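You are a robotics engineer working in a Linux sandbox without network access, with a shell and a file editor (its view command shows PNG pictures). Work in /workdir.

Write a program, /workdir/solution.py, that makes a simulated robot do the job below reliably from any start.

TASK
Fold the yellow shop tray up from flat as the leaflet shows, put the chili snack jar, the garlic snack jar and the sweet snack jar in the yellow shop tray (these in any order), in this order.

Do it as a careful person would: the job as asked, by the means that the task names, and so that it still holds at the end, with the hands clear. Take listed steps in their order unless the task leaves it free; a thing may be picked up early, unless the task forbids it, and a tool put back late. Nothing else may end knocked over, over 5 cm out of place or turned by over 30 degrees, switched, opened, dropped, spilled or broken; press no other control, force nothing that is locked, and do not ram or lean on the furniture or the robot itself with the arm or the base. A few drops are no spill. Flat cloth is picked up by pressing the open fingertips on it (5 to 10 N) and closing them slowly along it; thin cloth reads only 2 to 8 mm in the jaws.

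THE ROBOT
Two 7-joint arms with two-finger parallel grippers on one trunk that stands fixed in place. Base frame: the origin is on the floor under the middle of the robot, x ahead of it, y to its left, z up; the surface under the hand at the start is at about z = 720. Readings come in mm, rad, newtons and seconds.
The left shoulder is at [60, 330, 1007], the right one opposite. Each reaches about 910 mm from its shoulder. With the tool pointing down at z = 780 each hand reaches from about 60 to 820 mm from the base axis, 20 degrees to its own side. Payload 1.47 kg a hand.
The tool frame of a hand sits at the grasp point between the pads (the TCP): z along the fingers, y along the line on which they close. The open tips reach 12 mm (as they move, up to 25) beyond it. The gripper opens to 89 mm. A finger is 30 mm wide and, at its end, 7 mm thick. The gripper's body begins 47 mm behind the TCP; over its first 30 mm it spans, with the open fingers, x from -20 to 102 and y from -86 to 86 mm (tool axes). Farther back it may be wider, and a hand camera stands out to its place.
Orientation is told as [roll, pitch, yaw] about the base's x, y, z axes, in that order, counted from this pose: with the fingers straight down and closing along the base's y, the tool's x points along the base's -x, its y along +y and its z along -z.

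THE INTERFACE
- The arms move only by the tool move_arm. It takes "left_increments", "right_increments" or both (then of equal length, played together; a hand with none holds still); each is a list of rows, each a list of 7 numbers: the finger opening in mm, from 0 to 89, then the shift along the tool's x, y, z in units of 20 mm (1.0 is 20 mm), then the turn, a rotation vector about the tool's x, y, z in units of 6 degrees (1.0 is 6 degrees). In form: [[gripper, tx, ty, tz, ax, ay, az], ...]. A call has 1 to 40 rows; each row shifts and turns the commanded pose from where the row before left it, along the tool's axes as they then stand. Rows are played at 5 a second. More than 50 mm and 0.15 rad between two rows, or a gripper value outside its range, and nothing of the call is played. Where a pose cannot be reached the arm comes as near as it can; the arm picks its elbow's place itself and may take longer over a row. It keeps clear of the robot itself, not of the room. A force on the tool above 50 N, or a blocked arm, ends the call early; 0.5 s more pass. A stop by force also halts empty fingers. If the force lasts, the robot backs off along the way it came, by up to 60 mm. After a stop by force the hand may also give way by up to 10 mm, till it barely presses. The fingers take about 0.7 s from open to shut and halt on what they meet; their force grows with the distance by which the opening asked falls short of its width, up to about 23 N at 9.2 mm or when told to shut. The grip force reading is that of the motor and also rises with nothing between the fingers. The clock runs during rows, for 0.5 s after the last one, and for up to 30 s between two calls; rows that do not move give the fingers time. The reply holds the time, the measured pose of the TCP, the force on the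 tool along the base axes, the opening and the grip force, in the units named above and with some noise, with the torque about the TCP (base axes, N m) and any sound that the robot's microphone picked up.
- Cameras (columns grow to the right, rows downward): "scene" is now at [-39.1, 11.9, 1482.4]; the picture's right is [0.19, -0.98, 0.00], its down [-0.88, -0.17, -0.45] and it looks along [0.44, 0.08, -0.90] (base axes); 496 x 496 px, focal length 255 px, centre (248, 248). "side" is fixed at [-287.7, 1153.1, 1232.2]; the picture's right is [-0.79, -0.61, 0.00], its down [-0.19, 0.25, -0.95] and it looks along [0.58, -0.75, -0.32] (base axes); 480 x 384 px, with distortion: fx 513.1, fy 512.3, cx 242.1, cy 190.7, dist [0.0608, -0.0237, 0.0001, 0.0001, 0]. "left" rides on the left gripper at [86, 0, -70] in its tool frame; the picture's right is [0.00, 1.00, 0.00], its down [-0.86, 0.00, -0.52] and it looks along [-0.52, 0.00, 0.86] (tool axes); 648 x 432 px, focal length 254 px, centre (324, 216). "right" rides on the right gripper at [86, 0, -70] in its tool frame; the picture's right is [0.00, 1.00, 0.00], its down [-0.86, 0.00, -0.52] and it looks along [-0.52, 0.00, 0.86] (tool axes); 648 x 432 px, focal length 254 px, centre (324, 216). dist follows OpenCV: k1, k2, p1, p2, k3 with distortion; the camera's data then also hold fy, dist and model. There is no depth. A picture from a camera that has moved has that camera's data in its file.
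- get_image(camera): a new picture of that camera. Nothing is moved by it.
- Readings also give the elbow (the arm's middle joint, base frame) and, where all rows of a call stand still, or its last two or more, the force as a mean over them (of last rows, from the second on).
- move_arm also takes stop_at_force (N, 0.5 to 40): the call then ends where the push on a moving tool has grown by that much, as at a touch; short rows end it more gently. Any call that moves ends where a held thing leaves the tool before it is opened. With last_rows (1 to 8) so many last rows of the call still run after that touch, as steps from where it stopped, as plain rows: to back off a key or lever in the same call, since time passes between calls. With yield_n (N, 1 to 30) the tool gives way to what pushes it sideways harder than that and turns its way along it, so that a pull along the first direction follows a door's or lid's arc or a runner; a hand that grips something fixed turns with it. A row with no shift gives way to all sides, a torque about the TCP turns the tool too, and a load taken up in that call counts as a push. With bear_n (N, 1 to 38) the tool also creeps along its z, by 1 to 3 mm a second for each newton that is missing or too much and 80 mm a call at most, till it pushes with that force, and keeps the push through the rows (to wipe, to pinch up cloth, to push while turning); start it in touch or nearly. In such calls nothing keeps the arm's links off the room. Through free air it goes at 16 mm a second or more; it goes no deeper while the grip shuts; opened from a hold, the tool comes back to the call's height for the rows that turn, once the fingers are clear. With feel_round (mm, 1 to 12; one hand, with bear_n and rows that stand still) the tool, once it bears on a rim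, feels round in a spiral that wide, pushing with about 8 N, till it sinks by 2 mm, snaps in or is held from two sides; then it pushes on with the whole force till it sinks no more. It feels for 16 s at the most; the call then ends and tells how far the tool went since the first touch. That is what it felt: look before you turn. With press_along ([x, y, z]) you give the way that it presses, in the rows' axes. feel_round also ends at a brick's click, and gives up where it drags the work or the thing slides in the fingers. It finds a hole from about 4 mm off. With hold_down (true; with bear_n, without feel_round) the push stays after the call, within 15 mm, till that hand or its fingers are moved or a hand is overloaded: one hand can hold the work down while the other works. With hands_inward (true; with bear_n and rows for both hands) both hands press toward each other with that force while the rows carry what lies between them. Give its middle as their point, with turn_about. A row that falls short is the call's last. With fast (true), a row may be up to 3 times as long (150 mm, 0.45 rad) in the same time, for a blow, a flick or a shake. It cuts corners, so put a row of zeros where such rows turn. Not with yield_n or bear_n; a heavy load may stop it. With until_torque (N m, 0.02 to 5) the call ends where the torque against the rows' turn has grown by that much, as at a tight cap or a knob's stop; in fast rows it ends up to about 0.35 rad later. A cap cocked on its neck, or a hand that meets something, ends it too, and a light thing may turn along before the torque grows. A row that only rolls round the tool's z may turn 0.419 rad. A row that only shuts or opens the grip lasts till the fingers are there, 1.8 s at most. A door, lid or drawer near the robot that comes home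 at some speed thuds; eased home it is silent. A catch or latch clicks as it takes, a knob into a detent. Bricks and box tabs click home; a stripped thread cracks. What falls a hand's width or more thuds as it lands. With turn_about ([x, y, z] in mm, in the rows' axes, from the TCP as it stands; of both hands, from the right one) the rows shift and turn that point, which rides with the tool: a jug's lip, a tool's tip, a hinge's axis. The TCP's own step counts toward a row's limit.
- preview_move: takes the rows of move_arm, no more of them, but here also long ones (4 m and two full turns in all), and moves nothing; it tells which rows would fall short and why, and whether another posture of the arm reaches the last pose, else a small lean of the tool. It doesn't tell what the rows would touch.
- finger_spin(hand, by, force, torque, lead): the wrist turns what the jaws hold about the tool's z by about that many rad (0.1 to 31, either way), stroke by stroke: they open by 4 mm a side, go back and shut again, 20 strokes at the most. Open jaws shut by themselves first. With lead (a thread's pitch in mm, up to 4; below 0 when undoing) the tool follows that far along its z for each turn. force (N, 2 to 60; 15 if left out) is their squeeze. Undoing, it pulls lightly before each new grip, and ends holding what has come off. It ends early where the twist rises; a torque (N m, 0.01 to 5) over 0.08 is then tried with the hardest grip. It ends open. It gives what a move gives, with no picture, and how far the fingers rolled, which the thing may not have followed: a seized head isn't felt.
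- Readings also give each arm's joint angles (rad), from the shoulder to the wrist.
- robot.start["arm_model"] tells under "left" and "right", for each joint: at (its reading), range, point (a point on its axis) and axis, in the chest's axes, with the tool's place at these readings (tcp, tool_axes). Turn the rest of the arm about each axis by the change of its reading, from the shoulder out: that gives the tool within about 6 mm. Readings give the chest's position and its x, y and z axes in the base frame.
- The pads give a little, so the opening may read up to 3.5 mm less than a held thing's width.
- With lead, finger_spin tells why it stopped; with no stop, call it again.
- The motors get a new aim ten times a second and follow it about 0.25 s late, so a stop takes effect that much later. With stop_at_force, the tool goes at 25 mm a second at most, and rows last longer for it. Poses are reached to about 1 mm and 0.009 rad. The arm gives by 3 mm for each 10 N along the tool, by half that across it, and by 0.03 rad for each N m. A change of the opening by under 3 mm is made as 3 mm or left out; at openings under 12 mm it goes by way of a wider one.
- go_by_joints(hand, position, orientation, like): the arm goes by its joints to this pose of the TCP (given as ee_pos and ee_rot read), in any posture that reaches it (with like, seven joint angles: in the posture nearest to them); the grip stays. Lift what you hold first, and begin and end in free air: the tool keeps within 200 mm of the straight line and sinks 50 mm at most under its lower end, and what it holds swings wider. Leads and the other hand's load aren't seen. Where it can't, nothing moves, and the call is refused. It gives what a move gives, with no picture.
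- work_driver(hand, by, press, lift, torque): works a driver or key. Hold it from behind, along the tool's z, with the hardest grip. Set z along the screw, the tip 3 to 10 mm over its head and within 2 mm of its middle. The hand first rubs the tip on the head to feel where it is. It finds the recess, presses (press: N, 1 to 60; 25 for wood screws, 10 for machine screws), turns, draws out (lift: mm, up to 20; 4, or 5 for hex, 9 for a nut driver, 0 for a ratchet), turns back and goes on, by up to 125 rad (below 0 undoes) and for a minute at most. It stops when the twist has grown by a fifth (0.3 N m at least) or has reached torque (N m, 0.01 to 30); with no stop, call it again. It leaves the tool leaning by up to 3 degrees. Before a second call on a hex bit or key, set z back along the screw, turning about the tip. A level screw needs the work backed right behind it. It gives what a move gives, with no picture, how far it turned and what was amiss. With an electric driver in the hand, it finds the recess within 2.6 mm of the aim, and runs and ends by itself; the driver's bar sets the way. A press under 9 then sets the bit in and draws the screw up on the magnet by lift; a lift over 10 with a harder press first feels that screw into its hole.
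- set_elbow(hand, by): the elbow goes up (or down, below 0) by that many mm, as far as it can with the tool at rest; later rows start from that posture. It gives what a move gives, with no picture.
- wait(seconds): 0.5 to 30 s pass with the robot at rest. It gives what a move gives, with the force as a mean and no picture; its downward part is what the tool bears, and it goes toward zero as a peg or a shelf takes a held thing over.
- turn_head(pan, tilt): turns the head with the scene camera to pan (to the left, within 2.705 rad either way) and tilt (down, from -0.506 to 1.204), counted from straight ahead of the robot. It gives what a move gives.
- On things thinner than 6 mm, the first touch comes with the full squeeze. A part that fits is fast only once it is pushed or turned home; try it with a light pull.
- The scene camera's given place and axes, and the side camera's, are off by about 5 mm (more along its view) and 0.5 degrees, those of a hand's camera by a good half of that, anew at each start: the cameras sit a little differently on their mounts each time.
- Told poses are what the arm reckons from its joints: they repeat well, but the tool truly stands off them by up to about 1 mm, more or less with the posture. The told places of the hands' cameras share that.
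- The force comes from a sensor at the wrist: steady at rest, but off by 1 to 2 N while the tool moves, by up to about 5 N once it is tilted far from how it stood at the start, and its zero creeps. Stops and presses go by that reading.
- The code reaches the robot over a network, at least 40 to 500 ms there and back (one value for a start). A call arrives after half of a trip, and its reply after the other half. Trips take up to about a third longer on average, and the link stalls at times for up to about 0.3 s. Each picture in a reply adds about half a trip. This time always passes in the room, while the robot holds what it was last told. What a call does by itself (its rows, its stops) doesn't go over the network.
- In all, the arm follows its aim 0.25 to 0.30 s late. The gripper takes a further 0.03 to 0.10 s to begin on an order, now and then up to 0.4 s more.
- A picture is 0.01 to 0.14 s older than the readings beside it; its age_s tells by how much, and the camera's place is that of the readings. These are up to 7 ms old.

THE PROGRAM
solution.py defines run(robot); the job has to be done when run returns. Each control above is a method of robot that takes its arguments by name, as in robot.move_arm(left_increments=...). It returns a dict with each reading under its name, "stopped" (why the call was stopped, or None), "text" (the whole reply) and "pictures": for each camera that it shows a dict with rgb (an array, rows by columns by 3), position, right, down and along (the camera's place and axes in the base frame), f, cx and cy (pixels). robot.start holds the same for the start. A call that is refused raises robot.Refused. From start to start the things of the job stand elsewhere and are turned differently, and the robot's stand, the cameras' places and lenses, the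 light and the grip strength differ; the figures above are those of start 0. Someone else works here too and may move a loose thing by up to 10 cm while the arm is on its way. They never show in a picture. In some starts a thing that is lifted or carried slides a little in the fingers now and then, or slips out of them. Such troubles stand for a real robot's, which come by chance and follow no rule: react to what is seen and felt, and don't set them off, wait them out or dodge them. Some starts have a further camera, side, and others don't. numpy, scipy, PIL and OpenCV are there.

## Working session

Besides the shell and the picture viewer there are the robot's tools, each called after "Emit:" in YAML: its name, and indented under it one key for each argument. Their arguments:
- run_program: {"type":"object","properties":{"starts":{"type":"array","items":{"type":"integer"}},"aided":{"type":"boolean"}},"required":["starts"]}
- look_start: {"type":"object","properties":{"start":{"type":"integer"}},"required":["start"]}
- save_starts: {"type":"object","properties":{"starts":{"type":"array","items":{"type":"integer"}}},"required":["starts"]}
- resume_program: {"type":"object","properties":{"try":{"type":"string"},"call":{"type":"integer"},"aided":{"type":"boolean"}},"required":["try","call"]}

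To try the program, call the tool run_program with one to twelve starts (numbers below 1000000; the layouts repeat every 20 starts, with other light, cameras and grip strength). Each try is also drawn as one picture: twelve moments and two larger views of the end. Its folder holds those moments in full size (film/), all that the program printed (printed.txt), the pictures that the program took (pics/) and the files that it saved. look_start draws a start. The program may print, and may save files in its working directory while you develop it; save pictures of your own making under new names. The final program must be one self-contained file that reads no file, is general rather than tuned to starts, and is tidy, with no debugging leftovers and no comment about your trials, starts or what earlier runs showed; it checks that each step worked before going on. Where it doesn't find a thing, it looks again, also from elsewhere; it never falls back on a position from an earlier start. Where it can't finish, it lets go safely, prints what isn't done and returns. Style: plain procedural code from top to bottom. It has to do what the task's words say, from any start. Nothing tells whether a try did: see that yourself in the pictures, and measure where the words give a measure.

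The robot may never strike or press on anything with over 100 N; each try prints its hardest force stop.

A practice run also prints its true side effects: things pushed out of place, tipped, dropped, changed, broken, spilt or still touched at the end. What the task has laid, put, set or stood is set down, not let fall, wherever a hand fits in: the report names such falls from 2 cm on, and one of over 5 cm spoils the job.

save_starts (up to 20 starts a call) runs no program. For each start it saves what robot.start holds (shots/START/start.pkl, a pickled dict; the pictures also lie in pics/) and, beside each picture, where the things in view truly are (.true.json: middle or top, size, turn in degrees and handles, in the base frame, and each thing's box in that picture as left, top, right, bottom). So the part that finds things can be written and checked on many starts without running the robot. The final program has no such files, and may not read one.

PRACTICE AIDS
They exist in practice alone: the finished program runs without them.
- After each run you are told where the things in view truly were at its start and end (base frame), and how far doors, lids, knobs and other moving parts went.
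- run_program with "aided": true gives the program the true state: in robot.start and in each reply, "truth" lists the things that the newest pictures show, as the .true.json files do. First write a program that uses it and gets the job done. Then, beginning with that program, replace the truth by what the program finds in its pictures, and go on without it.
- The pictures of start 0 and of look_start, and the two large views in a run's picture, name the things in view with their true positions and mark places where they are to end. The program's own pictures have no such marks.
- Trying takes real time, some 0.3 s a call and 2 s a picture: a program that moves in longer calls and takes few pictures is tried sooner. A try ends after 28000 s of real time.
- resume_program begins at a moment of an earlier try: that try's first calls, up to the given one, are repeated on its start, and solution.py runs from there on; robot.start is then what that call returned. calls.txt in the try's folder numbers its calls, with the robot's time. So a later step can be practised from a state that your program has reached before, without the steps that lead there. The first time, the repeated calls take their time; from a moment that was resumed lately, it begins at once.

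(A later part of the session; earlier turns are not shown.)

```bash
cd /workdir && cat dev/lib0.py && cat dev/e21.py && ls runs/026_start1 runs/026_start1/pics
```

```text
import numpy as np, cv2, pickle
from scipy.spatial.transform import Rotation as Rot
np.set_printoptions(precision=1, suppress=True, linewidth=200)
DOWN = np.diag([-1.0, 1.0, -1.0])
S = {}
def unit(v):
    v=np.asarray(v,float); return v/np.linalg.norm(v)
def rot(axis,deg): return Rot.from_rotvec(unit(axis)*np.radians(deg)).as_matrix()
X,Y,Z=np.eye(3)
def pose_of(r,h):
    return np.array(r[h+'_ee_pos'],float), Rot.from_euler('xyz',r[h+'_ee_rot']).as_matrix()@DOWN
def begin(robot):
    S['robot']=robot; S['last']=robot.start
    for h in ('left','right'):
        p,R=pose_of(robot.start,h); S[h]=(p,R,float(np.clip(robot.start[h+'_width'],0,89)))
def path(h,way,step=25,turn=7.5):
    p,R,g=S[h]; out=[]
    for w in way:
        q,Q,k=w[:3]
        q=p if q is None else np.asarray(q,float); Q=R if Q is None else Q; k=g if k is None else k
        st=w[3] if len(w)>3 else step
        rv=Rot.from_matrix(R.T@Q).as_rotvec()
        n=max(1,int(np.ceil(max(np.linalg.norm(q-p)/st,np.degrees(np.linalg.norm(rv))/turn)-1e-6)))
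        for i in range(1,n+1): out.append((p+(q-p)*i/n,R@Rot.from_rotvec(rv*i/n).as_matrix(),k))
        p,R,g=q,Q,k
    return out
def rows_of(h,ps):
    p,R,g=S[h]; rows=[]
    for q,Q,k in ps:
        rows.append([float(k)]+list(map(float,R.T@(q-p)/20))+list(map(float,np.degrees(Rot.from_matrix(R.T@Q).as_rotvec())/6)))
        p,R=q,Q
    return rows
def move(left=None,right=None,step=25,quiet=False,**kw):
    P={h:path(h,w,step) for h,w in (('left',left),('right',right)) if w}
    n=max(map(len,P.values()))
    for h in P: P[h]+= [P[h][-1]]*(n-len(P[h]))
    for i in range(0,n,40):
        r=S['robot'].move_arm(**{h+'_increments':rows_of(h,P[h][i:i+40]) for h in P},**kw)
        S['last']=r
        ex=[l for l in r['text'].split('\n') if not l.startswith(('left_','right_','time','chest','head','left joints','right joints'))]
        if ex: print('  NOTE',ex)
        for h in P:
            line=[S[h]]+P[h][i:i+40]; S[h]=line[-1]
            p,R=pose_of(r,h)
            if not quiet: print(f" t={r['time']:.1f}",h[0],'p',loc(p),'err',locv(p-S[h][0]),'rot %.1f'%np.degrees(Rot.from_matrix(R.T@S[h][1]).magnitude()),'F',locv(r[h+'_ft_force']),'w',r[h+'_width'],(r['stopped'] or '')[:70],[(k,r[k]) for k in r if 'sound' in k or 'hear' in k] or '')
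            if r['stopped']: S[h]=nearest(line,p,R) if 'line' in r['stopped'] else (p,R,S[h][2])
            elif 'bear_n' in kw:
                q,Q,g=S[h]; d=Q@unit(kw.get('press_along',Z)); S[h]=(q+d*((p-q)@d),Q,g)
            elif 'yield_n' in kw: S[h]=(p,R,S[h][2])
        if r['stopped']: break
    return r
def loc(p): return (np.array(p)-S['c'])@S['T'] if 'T' in S else np.array(p)
def locv(p): return np.array(p)@S['T'] if 'T' in S else np.array(p)
def snap(cam):
    r=S['robot'].get_image(camera=cam); return r
MODEL={'':(0,0),'back wall':(0,83.2),'front wall':(0,-83.2)}
for n,s in (('left',-1),('right',1)):
    MODEL.update({n+' back ear':(s*129.6,81.8),n+' front ear':(s*129.6,-81.8),n+' outer wall':(s*135,0),n+' wall top':(s*164.8,0),n+' inner wall':(s*194.1,0)})
PIV={'back wall':(0,56.5),'front wall':(0,-56.5),'left outer wall':(-108.2,0),'right outer wall':(108.2,0)}
def true_frame(truth,flat):
    A=[];B=[]
    for t in truth:
        n=t['name'][17:]
        if not t['name'].startswith('yellow'): continue
        if n in MODEL and (flat or n==''): A.append(MODEL[n]);B.append(t['centre'][:2])
        if n in PIV: A.append(PIV[n]);B.append(t['pivot'][:2])
    A=np.array(A,float);B=np.array(B,float)
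    if len(A)<2: return None
    a=(A-A.mean(0))@[1,1j]; b=(B-B.mean(0))@[1,1j]; ang=np.angle((b*a.conj()).sum())
    T=rot(Z,np.degrees(ang)); c=np.r_[B.mean(0)-T[:2,:2]@A.mean(0),720.0]
    return c,T
def state(cams=('scene',),tag=''):
    T={}
    for c in cams:
        for t in snap(c).get('truth',[]): T[t['name']]=t
    f=true_frame(T.values(),False)
    s=' '.join(''.join(w[0] for w in n[17:].split())+'=%.1f'%t['now'] for n,t in sorted(T.items()) if abs(t.get('now',0))>.15)
    if f: s+=' off %s %.1f'%(loc(f[0])[:2],np.degrees(Rot.from_matrix(S['T'].T@f[1]).as_rotvec()[2]))
    print('STATE',tag,s); return T
def tipz(g): return np.sqrt(55**2-(g/2-9)**2)-30.04
def ori(cam,along=(0,0,-1)):
    z=unit(along); x=unit(np.array(cam,float)-z*(z@np.array(cam,float))); return np.c_[x,np.cross(z,x),z]
def at(p,Q,g,tool=(0,0,0),step=None):
    R=S['T']@Q; t=np.array(tool,float)+[0,0,tipz(g)]
    w=(S['c']+S['T']@np.array(p,float)-R@t,R,g)
    return w+(step,) if step else w
def where(h,tool=(0,0,0),cmd=False):
    p,R=S[h][:2] if cmd else pose_of(S['last'],h); return loc(p+R@(np.array(tool,float)+[0,0,tipz(S[h][2])]))
STILL=(None,None,None)
def spin(h,Q):
    # waypoints that turn the hand to the tray-frame orientation Q the way the wrist allows
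    def yaw(R):
        a=np.degrees(np.arctan2(-R[0,1],R[1,1])); return (a+45)%360-45 if h=='left' else (a-45)%360-315
    a,b=yaw(S[h][1]),yaw(S['T']@Q)
    return [(None,rot(Z,t)@DOWN,None) for t in np.linspace(a,b,4)[1:]]

def nearest(line,p,R):
    best=None
    for (a,A,g),(b,B,k) in zip(line,line[1:]):
        d=np.r_[b-a,100*Rot.from_matrix(A.T@B).as_rotvec()]; e=np.r_[p-a,100*Rot.from_matrix(A.T@R).as_rotvec()]
        t=np.clip(d@e/max(d@d,1e-9),0,1); m=np.linalg.norm(e-t*d)
        if best is None or m<best[0]: best=(m,(a+t*d[:3],A@Rot.from_rotvec(t*d[3:]/100).as_matrix(),k))
    return best[1]
def force(h): return locv(S['last'][h+'_ft_force'])
def sync(h):
    p,R=pose_of(S['last'],h); S[h]=(p,R,S[h][2])
def toolv(h,d): return list(map(float,S[h][1].T@S['T']@unit(d)))
def shift(h,d,step=None):
    w=(S[h][0]+S['T']@np.array(d,float),None,None)
    return w+(step,) if step else w
def reframe(T):
    f=true_frame(T.values(),False)
    if f: S['c'],S['T']=f
def hold(h,p,Q,g,N):
    move(**{h:[at([p[0],p[1],8],Q,g)]},quiet=True); sync(h)
    move(**{h:[at([p[0],p[1],3-0.3*N],Q,g,step=3),STILL,STILL]},quiet=True)
    for i in range(4):
        f=force(h); depth=where(h)[2]-where(h,cmd=True)[2]
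        print('hold',f,depth)
        if abs(f[2]-N)<3 and np.hypot(*f[:2])<2: break
        move(**{h:[shift(h,[.3*f[0],.3*f[1],-(N-f[2])*depth/max(f[2],3)],4),STILL,STILL]},quiet=True)
SH={'left':np.array([60,330,1007.]),'right':np.array([60,-330,1007.])}
def mv(h,way,**kw): return move(**{h:way},quiet=True,**kw)
def press(h,p,Q,g,N):
    mv(h,[at([p[0],p[1],4],Q,g,step=15),STILL]); sync(h)
    d=SH[h]-S[h][0]; d[2]=0; d=unit(0.38*unit(d)-Z); S[h+'dir']=d; f0=force(h)
    mv(h,[STILL]*8,bear_n=N,hold_down=True,press_along=list(map(float,S[h][1].T@d)))
    print('press',h,where(h),force(h)-f0,S['last']['time']); sync(h)
def release(h,up=30):
    p=S[h][0]; q=p-12*S[h+'dir']
    mv(h,[(q,None,None,4),STILL]); print('release',where(h),force(h)); sync(h)
    mv(h,[shift(h,[0,0,up],3)]); print('release',where(h),force(h)); sync(h)
def rep(h,tag,tool=(0,0,0)): print(tag,'tip',where(h,tool),'F',force(h),end=' ')
def cs(a): return np.cos(np.radians(a)),np.sin(np.radians(a))
def release(h,up=30):
    p=S[h][0]
    mv(h,[(p-2*S[h+'dir'],None,None)]+[STILL]); print('release',where(h),force(h))
    for i in range(5):
        f=force(h)
        if f[2]<2: break
        mv(h,[shift(h,[.45*f[0],.45*f[1],.75*f[2]+1],5),STILL]); print('release',where(h),force(h))
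    sync(h); mv(h,[shift(h,[0,0,up],15)]); sync(h)
def drag(x,y):
    h='left'; Q=ori(-Y)
    mv(h,[at([0,0,60],Q,89)]); mv(h,[at([0,0,4],Q,89,step=15),STILL]); sync(h)
    mv(h,[STILL]*3,bear_n=10); print(where(h),force(h))
    p=S[h][0]
    mv(h,[([p[0],max(y,p[1]),p[2]],None,None,12),([x,y,p[2]],DOWN,None,12),STILL],bear_n=10); print(where(h),force(h))
    sync(h); mv(h,[shift(h,[0,0,40],10)]); sync(h)
    S['c']=np.array([x,y,720.]); S['T']=rot(Z,-90)
    reframe(state(('left',)))
import re
def move(left=None,right=None,step=25,quiet=True,**kw):
    P={h:path(h,w,step) for h,w in (('left',left),('right',right)) if w}
    n=max(map(len,P.values()))
    for h in P: P[h]+= [P[h][-1]]*(n-len(P[h]))
    while True:
        r=S['robot'].move_arm(**{h+'_increments':rows_of(h,P[h][:40]) for h in P},**kw)
        S['last']=r
        ex=[l[:150] for l in r['text'].split('\n') if not l.startswith(('left_','right_','time','chest','head','stops so far','left joints','right joints')) and 'as much as was asked' not in l]
        if ex: print('  NOTE',ex)
        done=40
        if r['stopped'] and 'left the tool' in r['stopped']: done=min(int(re.search(r'row (\d+)',r['stopped']).group(1))-1,len(P[h])-1)
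        for h in P:
            line=[S[h]]+P[h][:40]; S[h]=line[-1]; P[h]=P[h][done:]
            p,R=pose_of(r,h)
            if r['stopped']:
                S[h]=nearest(line,p,R) if 'line' in r['stopped'] else (p,R,S[h][2])
                if P[h]: P[h]=[(p+(P[h][0][0]-p)/2,R@Rot.from_rotvec(Rot.from_matrix(R.T@P[h][0][1]).as_rotvec()/2).as_matrix(),P[h][0][2])]+P[h]
            elif 'bear_n' in kw:
                q,Q,g=S[h]; d=line[0][1]@unit(kw.get('press_along',Z)); S[h]=(q+d*((p-q)@d),Q,g)
        if not P[h] or r['stopped'] and 'left the tool' not in r['stopped']: return r
def other(h): return 'left' if h=='right' else 'right'
def side(h):
    if (S['T'][1,0]<0)!=(h=='right'): S['T']=S['T']@rot(Z,180)
def reframe(T):
    f=true_frame(T.values(),False); h='right' if S['T'][1,0]<0 else 'left'
    if f: S['c'],S['T']=f; side(h)
def go(h,w):
    sp=spin(h,S['T'].T@w[1]); p=S[h][0]
    return [(p+(w[0]-p)*(i+1)/3,s[1],w[2]) for i,s in enumerate(sp[:2])]+[w]
def wall(h,N=12,wait=30,top=133):
    side(h); o=other(h)
    u=5; g=56; Q=rot(X,-2)@ori(-Y); one=(-15,-30,0); two=(-15,30,0)
    move(**{o:go(o,at([-40,36,90],ori(Y),89)),h:go(h,at([u,-122,90],Q,g,two))})
    press(o,(-40,36),ori(Y),89,32); reframe(state((o,)))
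    Qa=rot(Z,4)@Q
    mv(h,[at([u+60,-116,5],Qa,g,one,20),STILL]); sync(h)
    mv(h,[shift(h,[0,0,-9],1)],stop_at_force=1.5); rep(h,'table',one); print(where(h,two))
    mv(h,[STILL]*5,bear_n=N,press_along=toolv(h,Y)); rep(h,'in',one); print(S['last']['time'])
    e=where(h,one,True); Qr=rot(Y,-10)@Q; a=e+[0,.5,10.4]; b=a+Qr@np.array([0,60,0])
    mv(h,[at(a,rot(Z,4)@Qr,g,one,1.5),at(a,Qr,g,one,1),at(b,rot(Z,-4)@Qr,g,two,1)],bear_n=N,press_along=toolv(h,Y)); rep(h,'two',two); state((h,))
    b=where(h,two,True); Q=rot(Z,-8)@Q
    mv(h,[at(b+[0,2,10],rot(Z,-6)@rot(Y,5)@Qr,g,two,3),at(b+[0,9,22],Q,g,two,4)],bear_n=N,press_along=toolv(h,Y)); rep(h,'up',two); state((h,)); sync(h)
    def edge(a,r=53): c,s=cs(a); return [u,-56.5-r*c-1.5*s,1.5+r*s-1.5*c]
    def wp(a):
        if a<=80: return at(edge(a),Q,g,(-15,30,-10),6)
        return at(edge(a,43),rot(X,min(22,(a-80)*.7))@Q,g,two,6)
    mv(h,[wp(a) for a in np.linspace(45,top,10)]+[STILL]*2); rep(h,top,two); state((h,))
    for k in range(3): S['last']=S['robot'].wait(seconds=wait/3); print(force(h))
    mv(h,[wp(a) for a in np.linspace(top,55,7)]+[STILL]*2); state((h,))
    mv(h,[shift(h,[0,-5,60])]); release(o,90); reframe(state((o,h)))
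def preview(**W):
    n=max(map(len,W.values())); a={}
    for h,w in W.items(): a[h+'_increments']=rows_of(h,[x[:3] for x in w+[w[-1]]*(n-len(w))])
    return S['robot'].preview_move(**a)
def release(h,up=30):
    for i in range(5):
        f=force(h)
        if f[2]<2.5: break
        mv(h,[shift(h,[.35*f[0],.35*f[1],0]-S['T'].T@S[h+'dir']*(.3*f[2]+1),4),STILL]); print('release',where(h),force(h))
    sync(h); mv(h,[shift(h,[0,0,up],15)]); sync(h)
def wall(s,N=14,wait=30,top=133):
    h,o='left','right'; side('right')
    u=62; g=30; Q=rot(X,2*s)@ori(s*Y); tool=(-15,0,0); hp=(100,-46 if s>0 else 36)
    move(**{o:go(o,at([170,0,110],ori(-s*Y),89)),h:go(h,at([-90,0,110],Q,g))})
    move(**{o:[at([*hp,70],ori(-s*Y),89)],h:[at([0,s*120,90],Q,g,tool),at([u,s*120,50],Q,g,tool)]})
    press(o,hp,ori(-s*Y),89,32); reframe(state((o,)))
    for k,(up,n) in enumerate(((20,N),(28,9))):
        mv(h,[at([u,s*116,where(h,tool)[2]],Q,g,tool),at([u,s*115,4],Q,g,tool,20),STILL]); sync(h)
        if k: state((h,))
        mv(h,[shift(h,[0,0,-9],1)],stop_at_force=1.5); rep(h,'table',tool); print()
        mv(h,[STILL]*4,bear_n=n,press_along=toolv(h,-s*Y)); rep(h,'in',tool); print(S['last']['time'])
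        mv(h,[shift(h,[0,-s*(53-np.sqrt(53**2-w*w)),w],4) for w in np.linspace(0,up,9)[1:]]+[STILL]*(4-4*k),bear_n=n,press_along=toolv(h,-s*Y)); rep(h,'up',tool); state((h,)); sync(h)
    def edge(a,r=53): c,n=cs(a); return [u,s*(56.5+r*c+1.5*n),1.5+r*n-1.5*c]
    def wp(a):
        R=rot(X,-s*np.clip((a-25)*.5,0,24))@Q
        return at(edge(a),R,g,(-15,0,-np.clip(a/5-3,0,10)),6) if a<=70 else at(edge(a,43),R,g,tool,6)
    mv(h,[wp(a) for a in np.linspace(40,top,10)]+[STILL]*2); rep(h,top,tool); state((h,))
    for k in range(3): S['last']=S['robot'].wait(seconds=wait/3); print(force(h))
    mv(h,[wp(a) for a in np.linspace(top,55,7)]+[STILL]*2); state((h,))
    mv(h,[shift(h,[0,s*5,40]),at([-60,s*90,100],Q,g)]); release(o,90); reframe(state((o,h)))
def drag(x,y,yaw=0):
    h='left'; Q=ori(-Y)
    mv(h,go(h,at([0,0,90],Q,89))); mv(h,[at([0,0,4],Q,89,step=15),STILL]); sync(h)
    mv(h,[STILL]*3,bear_n=10); print(where(h),force(h))
    p=S[h][0]
    mv(h,[([p[0],max(y,p[1]),p[2]],None,None,12),([x,y,p[2]],rot(Z,yaw)@DOWN,None,12),STILL],bear_n=10); print(where(h),force(h))
    mv(h,[shift(h,[0,0,90],15),STILL]); sync(h)
    S['c']=np.array([x,y,720.]); S['T']=rot(Z,yaw-90)
    reframe(state(('left',)))
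def wall(s,N=9,wait=30,top=133):
    h,o='left','right'; side('right')
    u=65; g=44; Q=rot(X,2*s)@ori(s*Y); tool=(-15,0,0); one=(-15,24*s,0); two=(-15,-24*s,0); hp=(100,-46 if s>0 else 36)
    move(**{o:go(o,at([170,0,110],ori(-s*Y),89)),h:go(h,at([-90,0,110],Q,g))})
    move(**{o:[at([*hp,70],ori(-s*Y),89)],h:[at([0,s*120,90],Q,g,tool),at([u,s*120,50],Q,g,tool)]})
    press(o,hp,ori(-s*Y),89,32); reframe(state((o,)))
    Qa=rot(Z,-5*s)@Q; Qr=rot(Y,-11)@Q
    mv(h,[at([u+24,s*115,4],Qa,g,one,20),STILL]); sync(h)
    mv(h,[shift(h,[0,0,-9],1)],stop_at_force=1.5); rep(h,'table',one); print(where(h,two))
    mv(h,[STILL]*4,bear_n=N,press_along=toolv(h,-s*Y)); rep(h,'in',one); print(S['last']['time'])
    e=where(h,one,True); a=e+[0,-.6*s,9.2]; b=a+rot(Y,-11)@np.array([-48,0,0])
    mv(h,[at(a,rot(Z,-5*s)@Qr,g,one,1.5),at(a,Qr,g,one,1)]); rep(h,'one',one); state((h,))
    mv(h,[at(b,rot(Z,6*s)@Qr,g,two,1),at(b,rot(Z,6*s)@Q,g,two,2),at(b,Q,g,two,1.5)]); rep(h,'two',two); state((h,))
    def edge(a,r=53): c,n=cs(a); return [u,e[1]+s*(r*c+1.5*n-53),1.5+r*n-1.5*c]
    def wp(a):
        R=rot(X,-s*np.clip((a-20)*.5,0,24))@Q
        return at(edge(a),R,g,(-15,0,-8),6) if a<=70 else at(edge(a,44),R,g,tool,6)
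    mv(h,[wp(a) for a in (14,19,24,30)]); rep(h,'30',tool); state((h,))
    mv(h,[wp(a) for a in np.linspace(40,top,10)]+[STILL]*2); rep(h,top,tool); state((h,))
    if np.linalg.norm(force(h))<4: raise SystemExit
    for k in range(3): S['last']=S['robot'].wait(seconds=wait/3); print(force(h))
    mv(h,[wp(a) for a in np.linspace(top,50,7)]+[STILL]*2); state((h,))
    mv(h,[shift(h,[0,s*5,40]),at([-60,s*90,100],Q,g),STILL]); sync(h); release(o,90); reframe(state((o,h)))
def drag(x,y,yaw=0):
    h='left'; Q=ori(-Y); side('right')
    move(left=go(h,at([0,0,100],Q,89)),right=go('right',at([260,0,160],Q,89)) if where('right')[2]<200 else None); mv(h,[at([0,0,4],Q,89,step=15),STILL]); sync(h)
    mv(h,[STILL]*3,bear_n=10); print(where(h),force(h))
    p=S[h][0]
    mv(h,[([p[0],max(y,p[1]),p[2]],None,None,12),([x,y,p[2]],rot(Z,yaw)@DOWN,None,12),STILL],bear_n=10); print(where(h),force(h))
    mv(h,[shift(h,[0,0,90],15),STILL]); sync(h)
    S['c']=np.array([x,y,720.]); S['T']=rot(Z,yaw-90)
    reframe(state(('left',)))
def ang(n,cam):
    for t in snap(cam)['truth']:
        if t['name']=='yellow shop tray '+n: return t['now']
def drag(x,y,yaw=-90):
    h='left'; Q=ori(X); side('right')
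    for k in range(3):
        mv(h,go(h,at([-165,0,60],Q,89))+[at([-165,0,4],Q,89,step=15),STILL]); sync(h)
        mv(h,[STILL]*3,bear_n=10); print(where(h),force(h))
        w=where(h,cmd=True)[2]; c=S['c']; a=np.degrees(np.arctan2(S['T'][1,0],S['T'][0,0])); way=[]
        n=int(max(np.hypot(x-c[0],y-c[1])/10,abs(yaw-a)/1.5))+2
        for t in np.linspace(0,1,n+1)[1:]:
            S['c']=np.array([c[0]+(x-c[0])*t,c[1]+(y-c[1])*(min(1,2*t) if y>c[1] else t),720.]); S['T']=rot(Z,a+(yaw-a)*t); way.append(at([-165,0,w],Q,89))
        mv(h,way+[STILL],bear_n=10); print(where(h),force(h))
        mv(h,[shift(h,[0,0,60],15),STILL]); sync(h)
        reframe(state(('left',)))
        if np.hypot(x-S['c'][0],y-S['c'][1])<12 and abs(np.degrees(np.arctan2(S['T'][1,0],S['T'][0,0]))-yaw)<4: break
def wall(s,N=10,wait=30,top=135):
    h,o='left','right'; side('right')
    u=20; g=44; Q=rot(X,1*s)@ori(s*Y); tool=(-15,0,0); one=(-15,24*s,0); two=(-15,-24*s,0); hp=(100,-46 if s>0 else 36)
    move(**{o:go(o,at([170,0,110],ori(-s*Y),89)),h:go(h,at([-90,0,110],Q,g))})
    move(**{o:[at([*hp,70],ori(-s*Y),89)],h:[at([0,s*120,90],Q,g,tool),at([u,s*120,50],Q,g,tool)]})
    press(o,hp,ori(-s*Y),89,36); reframe(state((h,)))
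    Qa=rot(Z,-5*s)@Q; Qr=rot(Y,-10)@Q
    mv(h,[at([u+24,s*115,4],Qa,g,one,20),STILL]); sync(h)
    mv(h,[shift(h,[0,0,-9],1)],stop_at_force=1.5); rep(h,'table',one); print(where(h,two)); w0=where(h,one)[2]
    mv(h,[STILL]*4,bear_n=N,press_along=toolv(h,-s*Y)); rep(h,'in',one); print(S['last']['time'])
    mv(h,[shift(h,[0,0,3.5],2)]); S[h]=(pose_of(S['last'],h)[0],)+S[h][1:]; rep(h,'up',one); print()
    e=where(h,one,True); a=np.r_[e[0],e[1]-.8*s,w0+10.5]; b=a+rot(Y,-10)@np.array([-48,0,0])
    mv(h,[at(a,rot(Z,-5*s)@Qr,g,one,2),at(a,Qr,g,one,1.5),at(b,rot(Z,6*s)@Qr,g,two,1.5),at(b,rot(Z,6*s)@Q,g,two,3),at(b,Q,g,two,2)]); rep(h,'two',two); state((h,))
    def edge(a,r=53): c,n=cs(a); return [u,e[1]+s*(r*c+1.5*n-53),1.5+r*n-1.5*c]
    def wp(a):
        R=rot(X,-s*np.clip((a-20)*.5,0,24))@Q
        return at(edge(a),R,g,(-15,0,-8),6) if a<=70 else at(edge(a,44),R,g,tool,6)
    mv(h,[wp(a) for a in (15,20,25,30)]); rep(h,'30',tool); state((h,))
    mv(h,[wp(a) for a in np.linspace(40,top,10)]+[STILL]*2); rep(h,top,tool); state((h,))
    if np.linalg.norm(force(h))<4: raise SystemExit
    S['last']=S['robot'].wait(seconds=wait)
    mv(h,[wp(a) for a in np.linspace(top,50,7)]+[STILL]*2); state((h,))
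    mv(h,[shift(h,[0,s*5,40]),at([-60,s*90,100],Q,g),STILL]); sync(h); release(o,90); reframe(state((o,h)))
def release(h,up=30):
    for i in range(3):
        f=force(h)
        if f[2]<5: break
        mv(h,[shift(h,[.35*f[0],.35*f[1],0]-S['T'].T@S[h+'dir']*(.42*f[2]+1),4)])
    mv(h,[shift(h,[0,0,5],3),shift(h,[0,0,up],20),STILL]); sync(h)
def joints(h): return np.degrees(S['last'][h+'_joint angles']).round()
def catch(h,edge,b,Q,g,N,extra=1.5):
    a=np.cross(b,Z); half=g/2+2
    one,two=Q.T@(half*a-15*b),Q.T@(-half*a-15*b)
    yaw=np.degrees(2/half); roll=rot(b,-np.degrees(3.6/half)); Q=rot(a,1)@Q
    mv(h,[at(edge+half*a+7*b+4*Z,rot(Z,-yaw)@Q,g,one,20),STILL]); sync(h)
    mv(h,[shift(h,[0,0,-9],1)],stop_at_force=1.5); rep(h,'table',one); w0=where(h,one)[2]
    mv(h,[STILL]*3+[shift(h,[0,0,2.5],1),STILL],bear_n=N,press_along=toolv(h,-b)); rep(h,'in',one); print()
    S[h]=(pose_of(S['last'],h)[0],)+S[h][1:]
    e=where(h,one,True); p=np.r_[e[:2],w0+9.3]-extra*b; q=p-roll@a*2*half
    mv(h,[at(p,rot(Z,-yaw)@roll@Q,g,one,2),at(p,roll@Q,g,one,1.5),at(q,rot(Z,yaw*1.2)@roll@Q,g,two,1.5),at(q,rot(Z,yaw*1.2)@Q,g,two,3),at(q,Q,g,two,2)]); rep(h,'two',two); state((h,))
    return (e-edge)@b
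def ear(h,s,top=157,wait=3):
    Q=ori(-Y)
    def wp(a,w=14):
        c,n=cs(a); d=np.array([c,-s*n,0]); m=np.array([-n,-s*c,0])
        return at(np.array([105,61*s,w])+(32+max(0,a-120)/8)*d-m*(1.5+13*abs(n)+15*abs(c)),Q,0,step=9 if w<20 else 25)
    mv(h,[wp(-16,70),wp(-16)[:3]+(20,)]+[wp(a) for a in np.linspace(0,top,12)]+[STILL]*(5*wait)); rep(h,'ear'); state((h,))
    mv(h,[wp(a) for a in np.linspace(top,70,5)]+[wp(70,70)]); state((h,))
def holder(h):
    side(h); o=other(h)
    move(**{o:go(o,at([-65,20,80],ori(Y),30)),h:go(h,at([150,-20,90],ori(-Y),0))})
    press(o,(-65,20),ori(Y),30,30); reframe(state((h,))); print(joints(h),joints(o))
def raise_flap(h,top=70):
    Q=ori(-X); g=54; tool=(15,0,0)
    mv(h,go(h,at([228,0,90],Q,g,tool)))
    off=catch(h,np.array([220,0,0.]),X,Q,g,4.5,.8)
    def wp(a): c,n=cs(a); r=112+off-min(a,30)/12; return at([108+r*c+1.5*n,0,1.5+r*n-1.5*c],Q,g,(15,0,-7),8)
    mv(h,[wp(a) for a in (8,15,22,30)]); rep(h,30,tool); state((h,))
    mv(h,[wp(a) for a in np.linspace(40,top,4)]+[STILL]*5); rep(h,top,tool); state((h,))
    mv(h,[wp(a) for a in np.linspace(top,20,5)]+[shift(h,[10,0,0]),STILL]); sync(h); state((h,))
def balls(p,R,g):
    B=np.array([[0,s*y,z,r] for s in (1,-1) for y,z,r in ((g/2+5,0,18),(38+g*.31,-50,24),(16,-85,40))]+[[0,0,-135,42],[0,0,-190,42],[0,0,-250,45],[84,0,-75,28],[65,0,-125,25]],float)
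    return p+B[:,:3]@R.T,B[:,3]
_move=move
def move(left=None,right=None,step=25,quiet=True,**kw):
    P={h:path(h,w,step) if w else [S[h]] for h,w in (('left',left),('right',right))}; m=999
    for i in range(max(map(len,P.values()))):
        (a,r),(b,q)=[balls(*P[h][min(i,len(P[h])-1)]) for h in P]
        m=min(m,(np.linalg.norm(a[:,None]-b,axis=2)-r[:,None]-q).min())
    if m<20: print('  CLOSE %.0f'%m)
    if m<-5: raise SystemExit
    r=_move(left,right,step,quiet,**kw)
    if r['stopped'] and 'as was asked' not in r['stopped']: raise SystemExit
    return r
def apart(QL,gl,QR,gr):
    h='right' if S['T'][1,0]<0 else 'left'; o=other(h)
    def out(k,u): return (at([u,0,110],ori(Y),0)[0],None,None)
    move(**{o:[out(o,-140)],h:[out(h,140)]})
    move(**{o:go(o,at([-140,0,110],QL,gl)),h:go(h,at([140,0,110],QR,gr))})
def holder(h):
    side(h); o=other(h)
    apart(ori(Y),30,ori(-Y),0)
    mv(o,[at([-65,20,70],ori(Y),30)])
    press(o,(-65,20),ori(Y),30,30); reframe(state((h,))); print(joints(h),joints(o))
def roll(h,v=-12):
    Q=ori(-Y); g=54; o=other(h)
    def A(u,w,g,st=8): return at([u+g/2,v,w],Q,g,step=st)
    def P(c,r,a): return A(c[0]+r*cs(a)[0]+13,c[1]+r*cs(a)[1]-7,g)
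    def st(t): rep(h,t); print(S['last'][h+'_width'],end=' '); state((h,o))
    mv(h,go(h,A(232,120,0,25))+[A(232,35,0,20)])
    mv(h,[A(108+102*cs(a)[0]+20,102*cs(a)[1]-6,0) for a in (35,45,55,65)]+[P((108,1.5),102,75),P((108,1.5),102,90)]); st('up')
    for a in (115,140,160):
        mv(h,[P((104,56),46,a-10),P((104,56),46,a)]); st(a)
    for u,w,k in ((64,52,54),(68,38,48),(76,26,38),(86,16,26)):
        mv(h,[A(u,w,k,4)]); st(w)
    mv(h,[A(97,12,14,3),A(105,10,0,2),STILL,STILL,STILL]); st('shut')
    mv(h,[A(90,10,30),STILL,STILL,A(90,90,30,20)]); st('open')
def run(robot):
    begin(robot)
    S['c'],S['T']=true_frame(snap('right')['truth'],False)
    mv('right',[shift('right',[60,0,-30]),shift('right',[70,0,30])]); state(('right',))
    roll('right')
runs/026_start1:
calls.txt
film
film.png
pics
printed.txt
solution.py

runs/026_start1/pics:
142_right.json
142_right.png
143_right.json
143_right.png
145_right.json
145_right.png
149_right.json
149_right.png
150_left.json
150_left.png
152_right.json
152_right.png
153_left.json
153_left.png
155_right.json
155_right.png
156_left.json
156_left.png
158_right.json
158_right.png
159_left.json
159_left.png
161_right.json
161_right.png
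162_left.json
162_left.png
165_right.json
165_right.png
166_left.json
166_left.png
168_right.json
168_right.png
169_left.json
169_left.png
171_right.json
171_right.png
172_left.json
172_left.png
174_right.json
174_right.png
175_left.json
175_left.png
177_right.json
177_right.png
178_left.json
178_left.png
```

```bash
cd /workdir && cat runs/026_start1/printed.txt && cat mos.py && ls dev && cat dev/e20.py
```

```text
STATE  bw=76.5 fw=72.7 lbe=87.8 lfe=88.9 rbe=88.9 riw=1.1 row=30.6 rwt=1.0 off [0. 0.] 0.0
up tip [149.1 -12.5  96.1] F [ 1.3  0.2 -0.1] 54.0 STATE  bw=76.5 fw=72.7 lbe=87.8 lfe=88.9 rbe=88.9 rfe=88.7 riw=5.8 row=85.3 rwt=6.5 off [0. 0.] 0.0
115 tip [125.3 -11.9  90.3] F [2.4 0.8 1.1] 54.0 STATE  bw=76.5 fw=72.7 lbe=87.8 lfe=88.9 rbe=107.0 rfe=103.3 riw=10.9 row=94.1 rwt=12.9 off [0. 0.] 0.0
140 tip [108.8 -12.1  80. ] F [1.6 0.6 2.8] 54.5 STATE  bw=76.5 fw=72.7 lbe=87.8 lfe=88.9 rbe=111.4 rfe=105.8 riw=13.4 row=94.8 rwt=31.8 off [0. 0.] 0.0
160 tip [100.4 -12.2  66.3] F [1.2 0.7 2.8] 54.5 STATE  bw=76.5 fw=73.0 lbe=87.8 lfe=88.9 rbe=111.4 rfe=108.7 riw=13.4 row=94.7 rwt=56.9 off [0. 0.] 0.0
52 tip [ 89.4 -12.2  54.7] F [0.6 0.9 3.8] 55.5 STATE  bw=76.5 fw=73.3 lbe=87.8 lfe=88.9 rbe=111.5 rfe=109.5 riw=24.7 row=94.7 rwt=58.6 off [0. 0.] 0.0
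38 tip [ 89.6 -12.3  41.5] F [-0.4  0.3  4.9] 49.2 STATE  bw=76.4 fw=72.2 lbe=87.8 lfe=88.9 rbe=96.4 rfe=98.5 riw=70.7 row=91.8 rwt=43.8 off [0. 0.] 0.0
26 tip [ 90.6 -12.2  36.3] F [ 1.7 -3.1 15.7] 41.5 STATE  bw=76.4 fw=72.2 lbe=87.8 lfe=88.9 rbe=93.5 rfe=94.1 riw=95.7 row=91.0 rwt=34.7 off [0. 0.] 0.0
16 tip [ 92.1 -12.2  35. ] F [ 5.  -8.  30.6] 38.5 STATE  bw=76.4 fw=72.7 lbe=87.8 lfe=88.9 rbe=92.4 rfe=92.5 riw=105.6 row=90.7 rwt=30.2 off [0. 0.] 0.0
shut tip [ 93.2 -12.2  33.1] F [-0.7 -7.7 34.1] 38.8 STATE  bw=76.4 fw=73.7 lbe=87.8 lfe=88.9 rbe=89.5 rfe=89.2 riw=109.3 row=89.2 rwt=31.7 off [0. 0.] 0.0
open tip [105.5 -12.7  89.7] F [ 0.4 -0.1  0. ] 29.5 STATE  bw=76.6 fw=74.7 lbe=87.8 lfe=88.9 rbe=88.9 rfe=86.5 riw=61.9 row=53.5 rwt=29.9 off [0. 0.] 0.0
import sys,cv2,numpy as np,glob
# mos.py out cols scale files...
out,cols,sc=sys.argv[1],int(sys.argv[2]),float(sys.argv[3]); fs=sys.argv[4:]
ims=[]
for f in fs:
    im=cv2.resize(cv2.imread(f),None,fx=sc,fy=sc,interpolation=cv2.INTER_CUBIC if sc>1 else cv2.INTER_AREA); cv2.putText(im,f.split('/')[-1][:-4],(3,14),0,.5,(255,255,0),1); ims.append(im)
H=max(i.shape[0] for i in ims);W=max(i.shape[1] for i in ims)
rows=(len(ims)+cols-1)//cols; M=np.zeros((rows*H,cols*W,3),np.uint8)
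for k,i in enumerate(ims): M[k//cols*H:k//cols*H+i.shape[0],k%cols*W:k%cols*W+i.shape[1]]=i
cv2.imwrite(out,M)
e1.py
e10.py
e11.py
e12.py
e13.py
e14.py
e15.py
e16.py
e17.py
e18.py
e19.py
e2.py
e20.py
e21.py
e3.py
e4.py
e5.py
e6.py
e7.py
e8.py
e9.py
lib0.py
def run(robot):
    begin(robot)
    S['c'],S['T']=true_frame(snap('left')['truth'],False)
    for h in ('left','right'):
        holder(h); ear(h,-1); ear(h,1)
        if h=='left': release('right',80)
    raise_flap('right')
```

```bash
cd /workdir && cd runs/026_start1/pics && python3 ../../../mos.py /workdir/v/a.png 3 0.9 149_right.png 155_right.png 158_right.png 161_right.png 165_right.png 168_right.png 171_right.png 174_right.png 177_right.png && python3 ../../../mos.py /workdir/v/b.png 3 0.9 150_left.png 156_left.png 159_left.png 162_left.png 166_left.png 169_left.png 172_left.png 175_left.png 178_left.png
```

```text
(no output)
```

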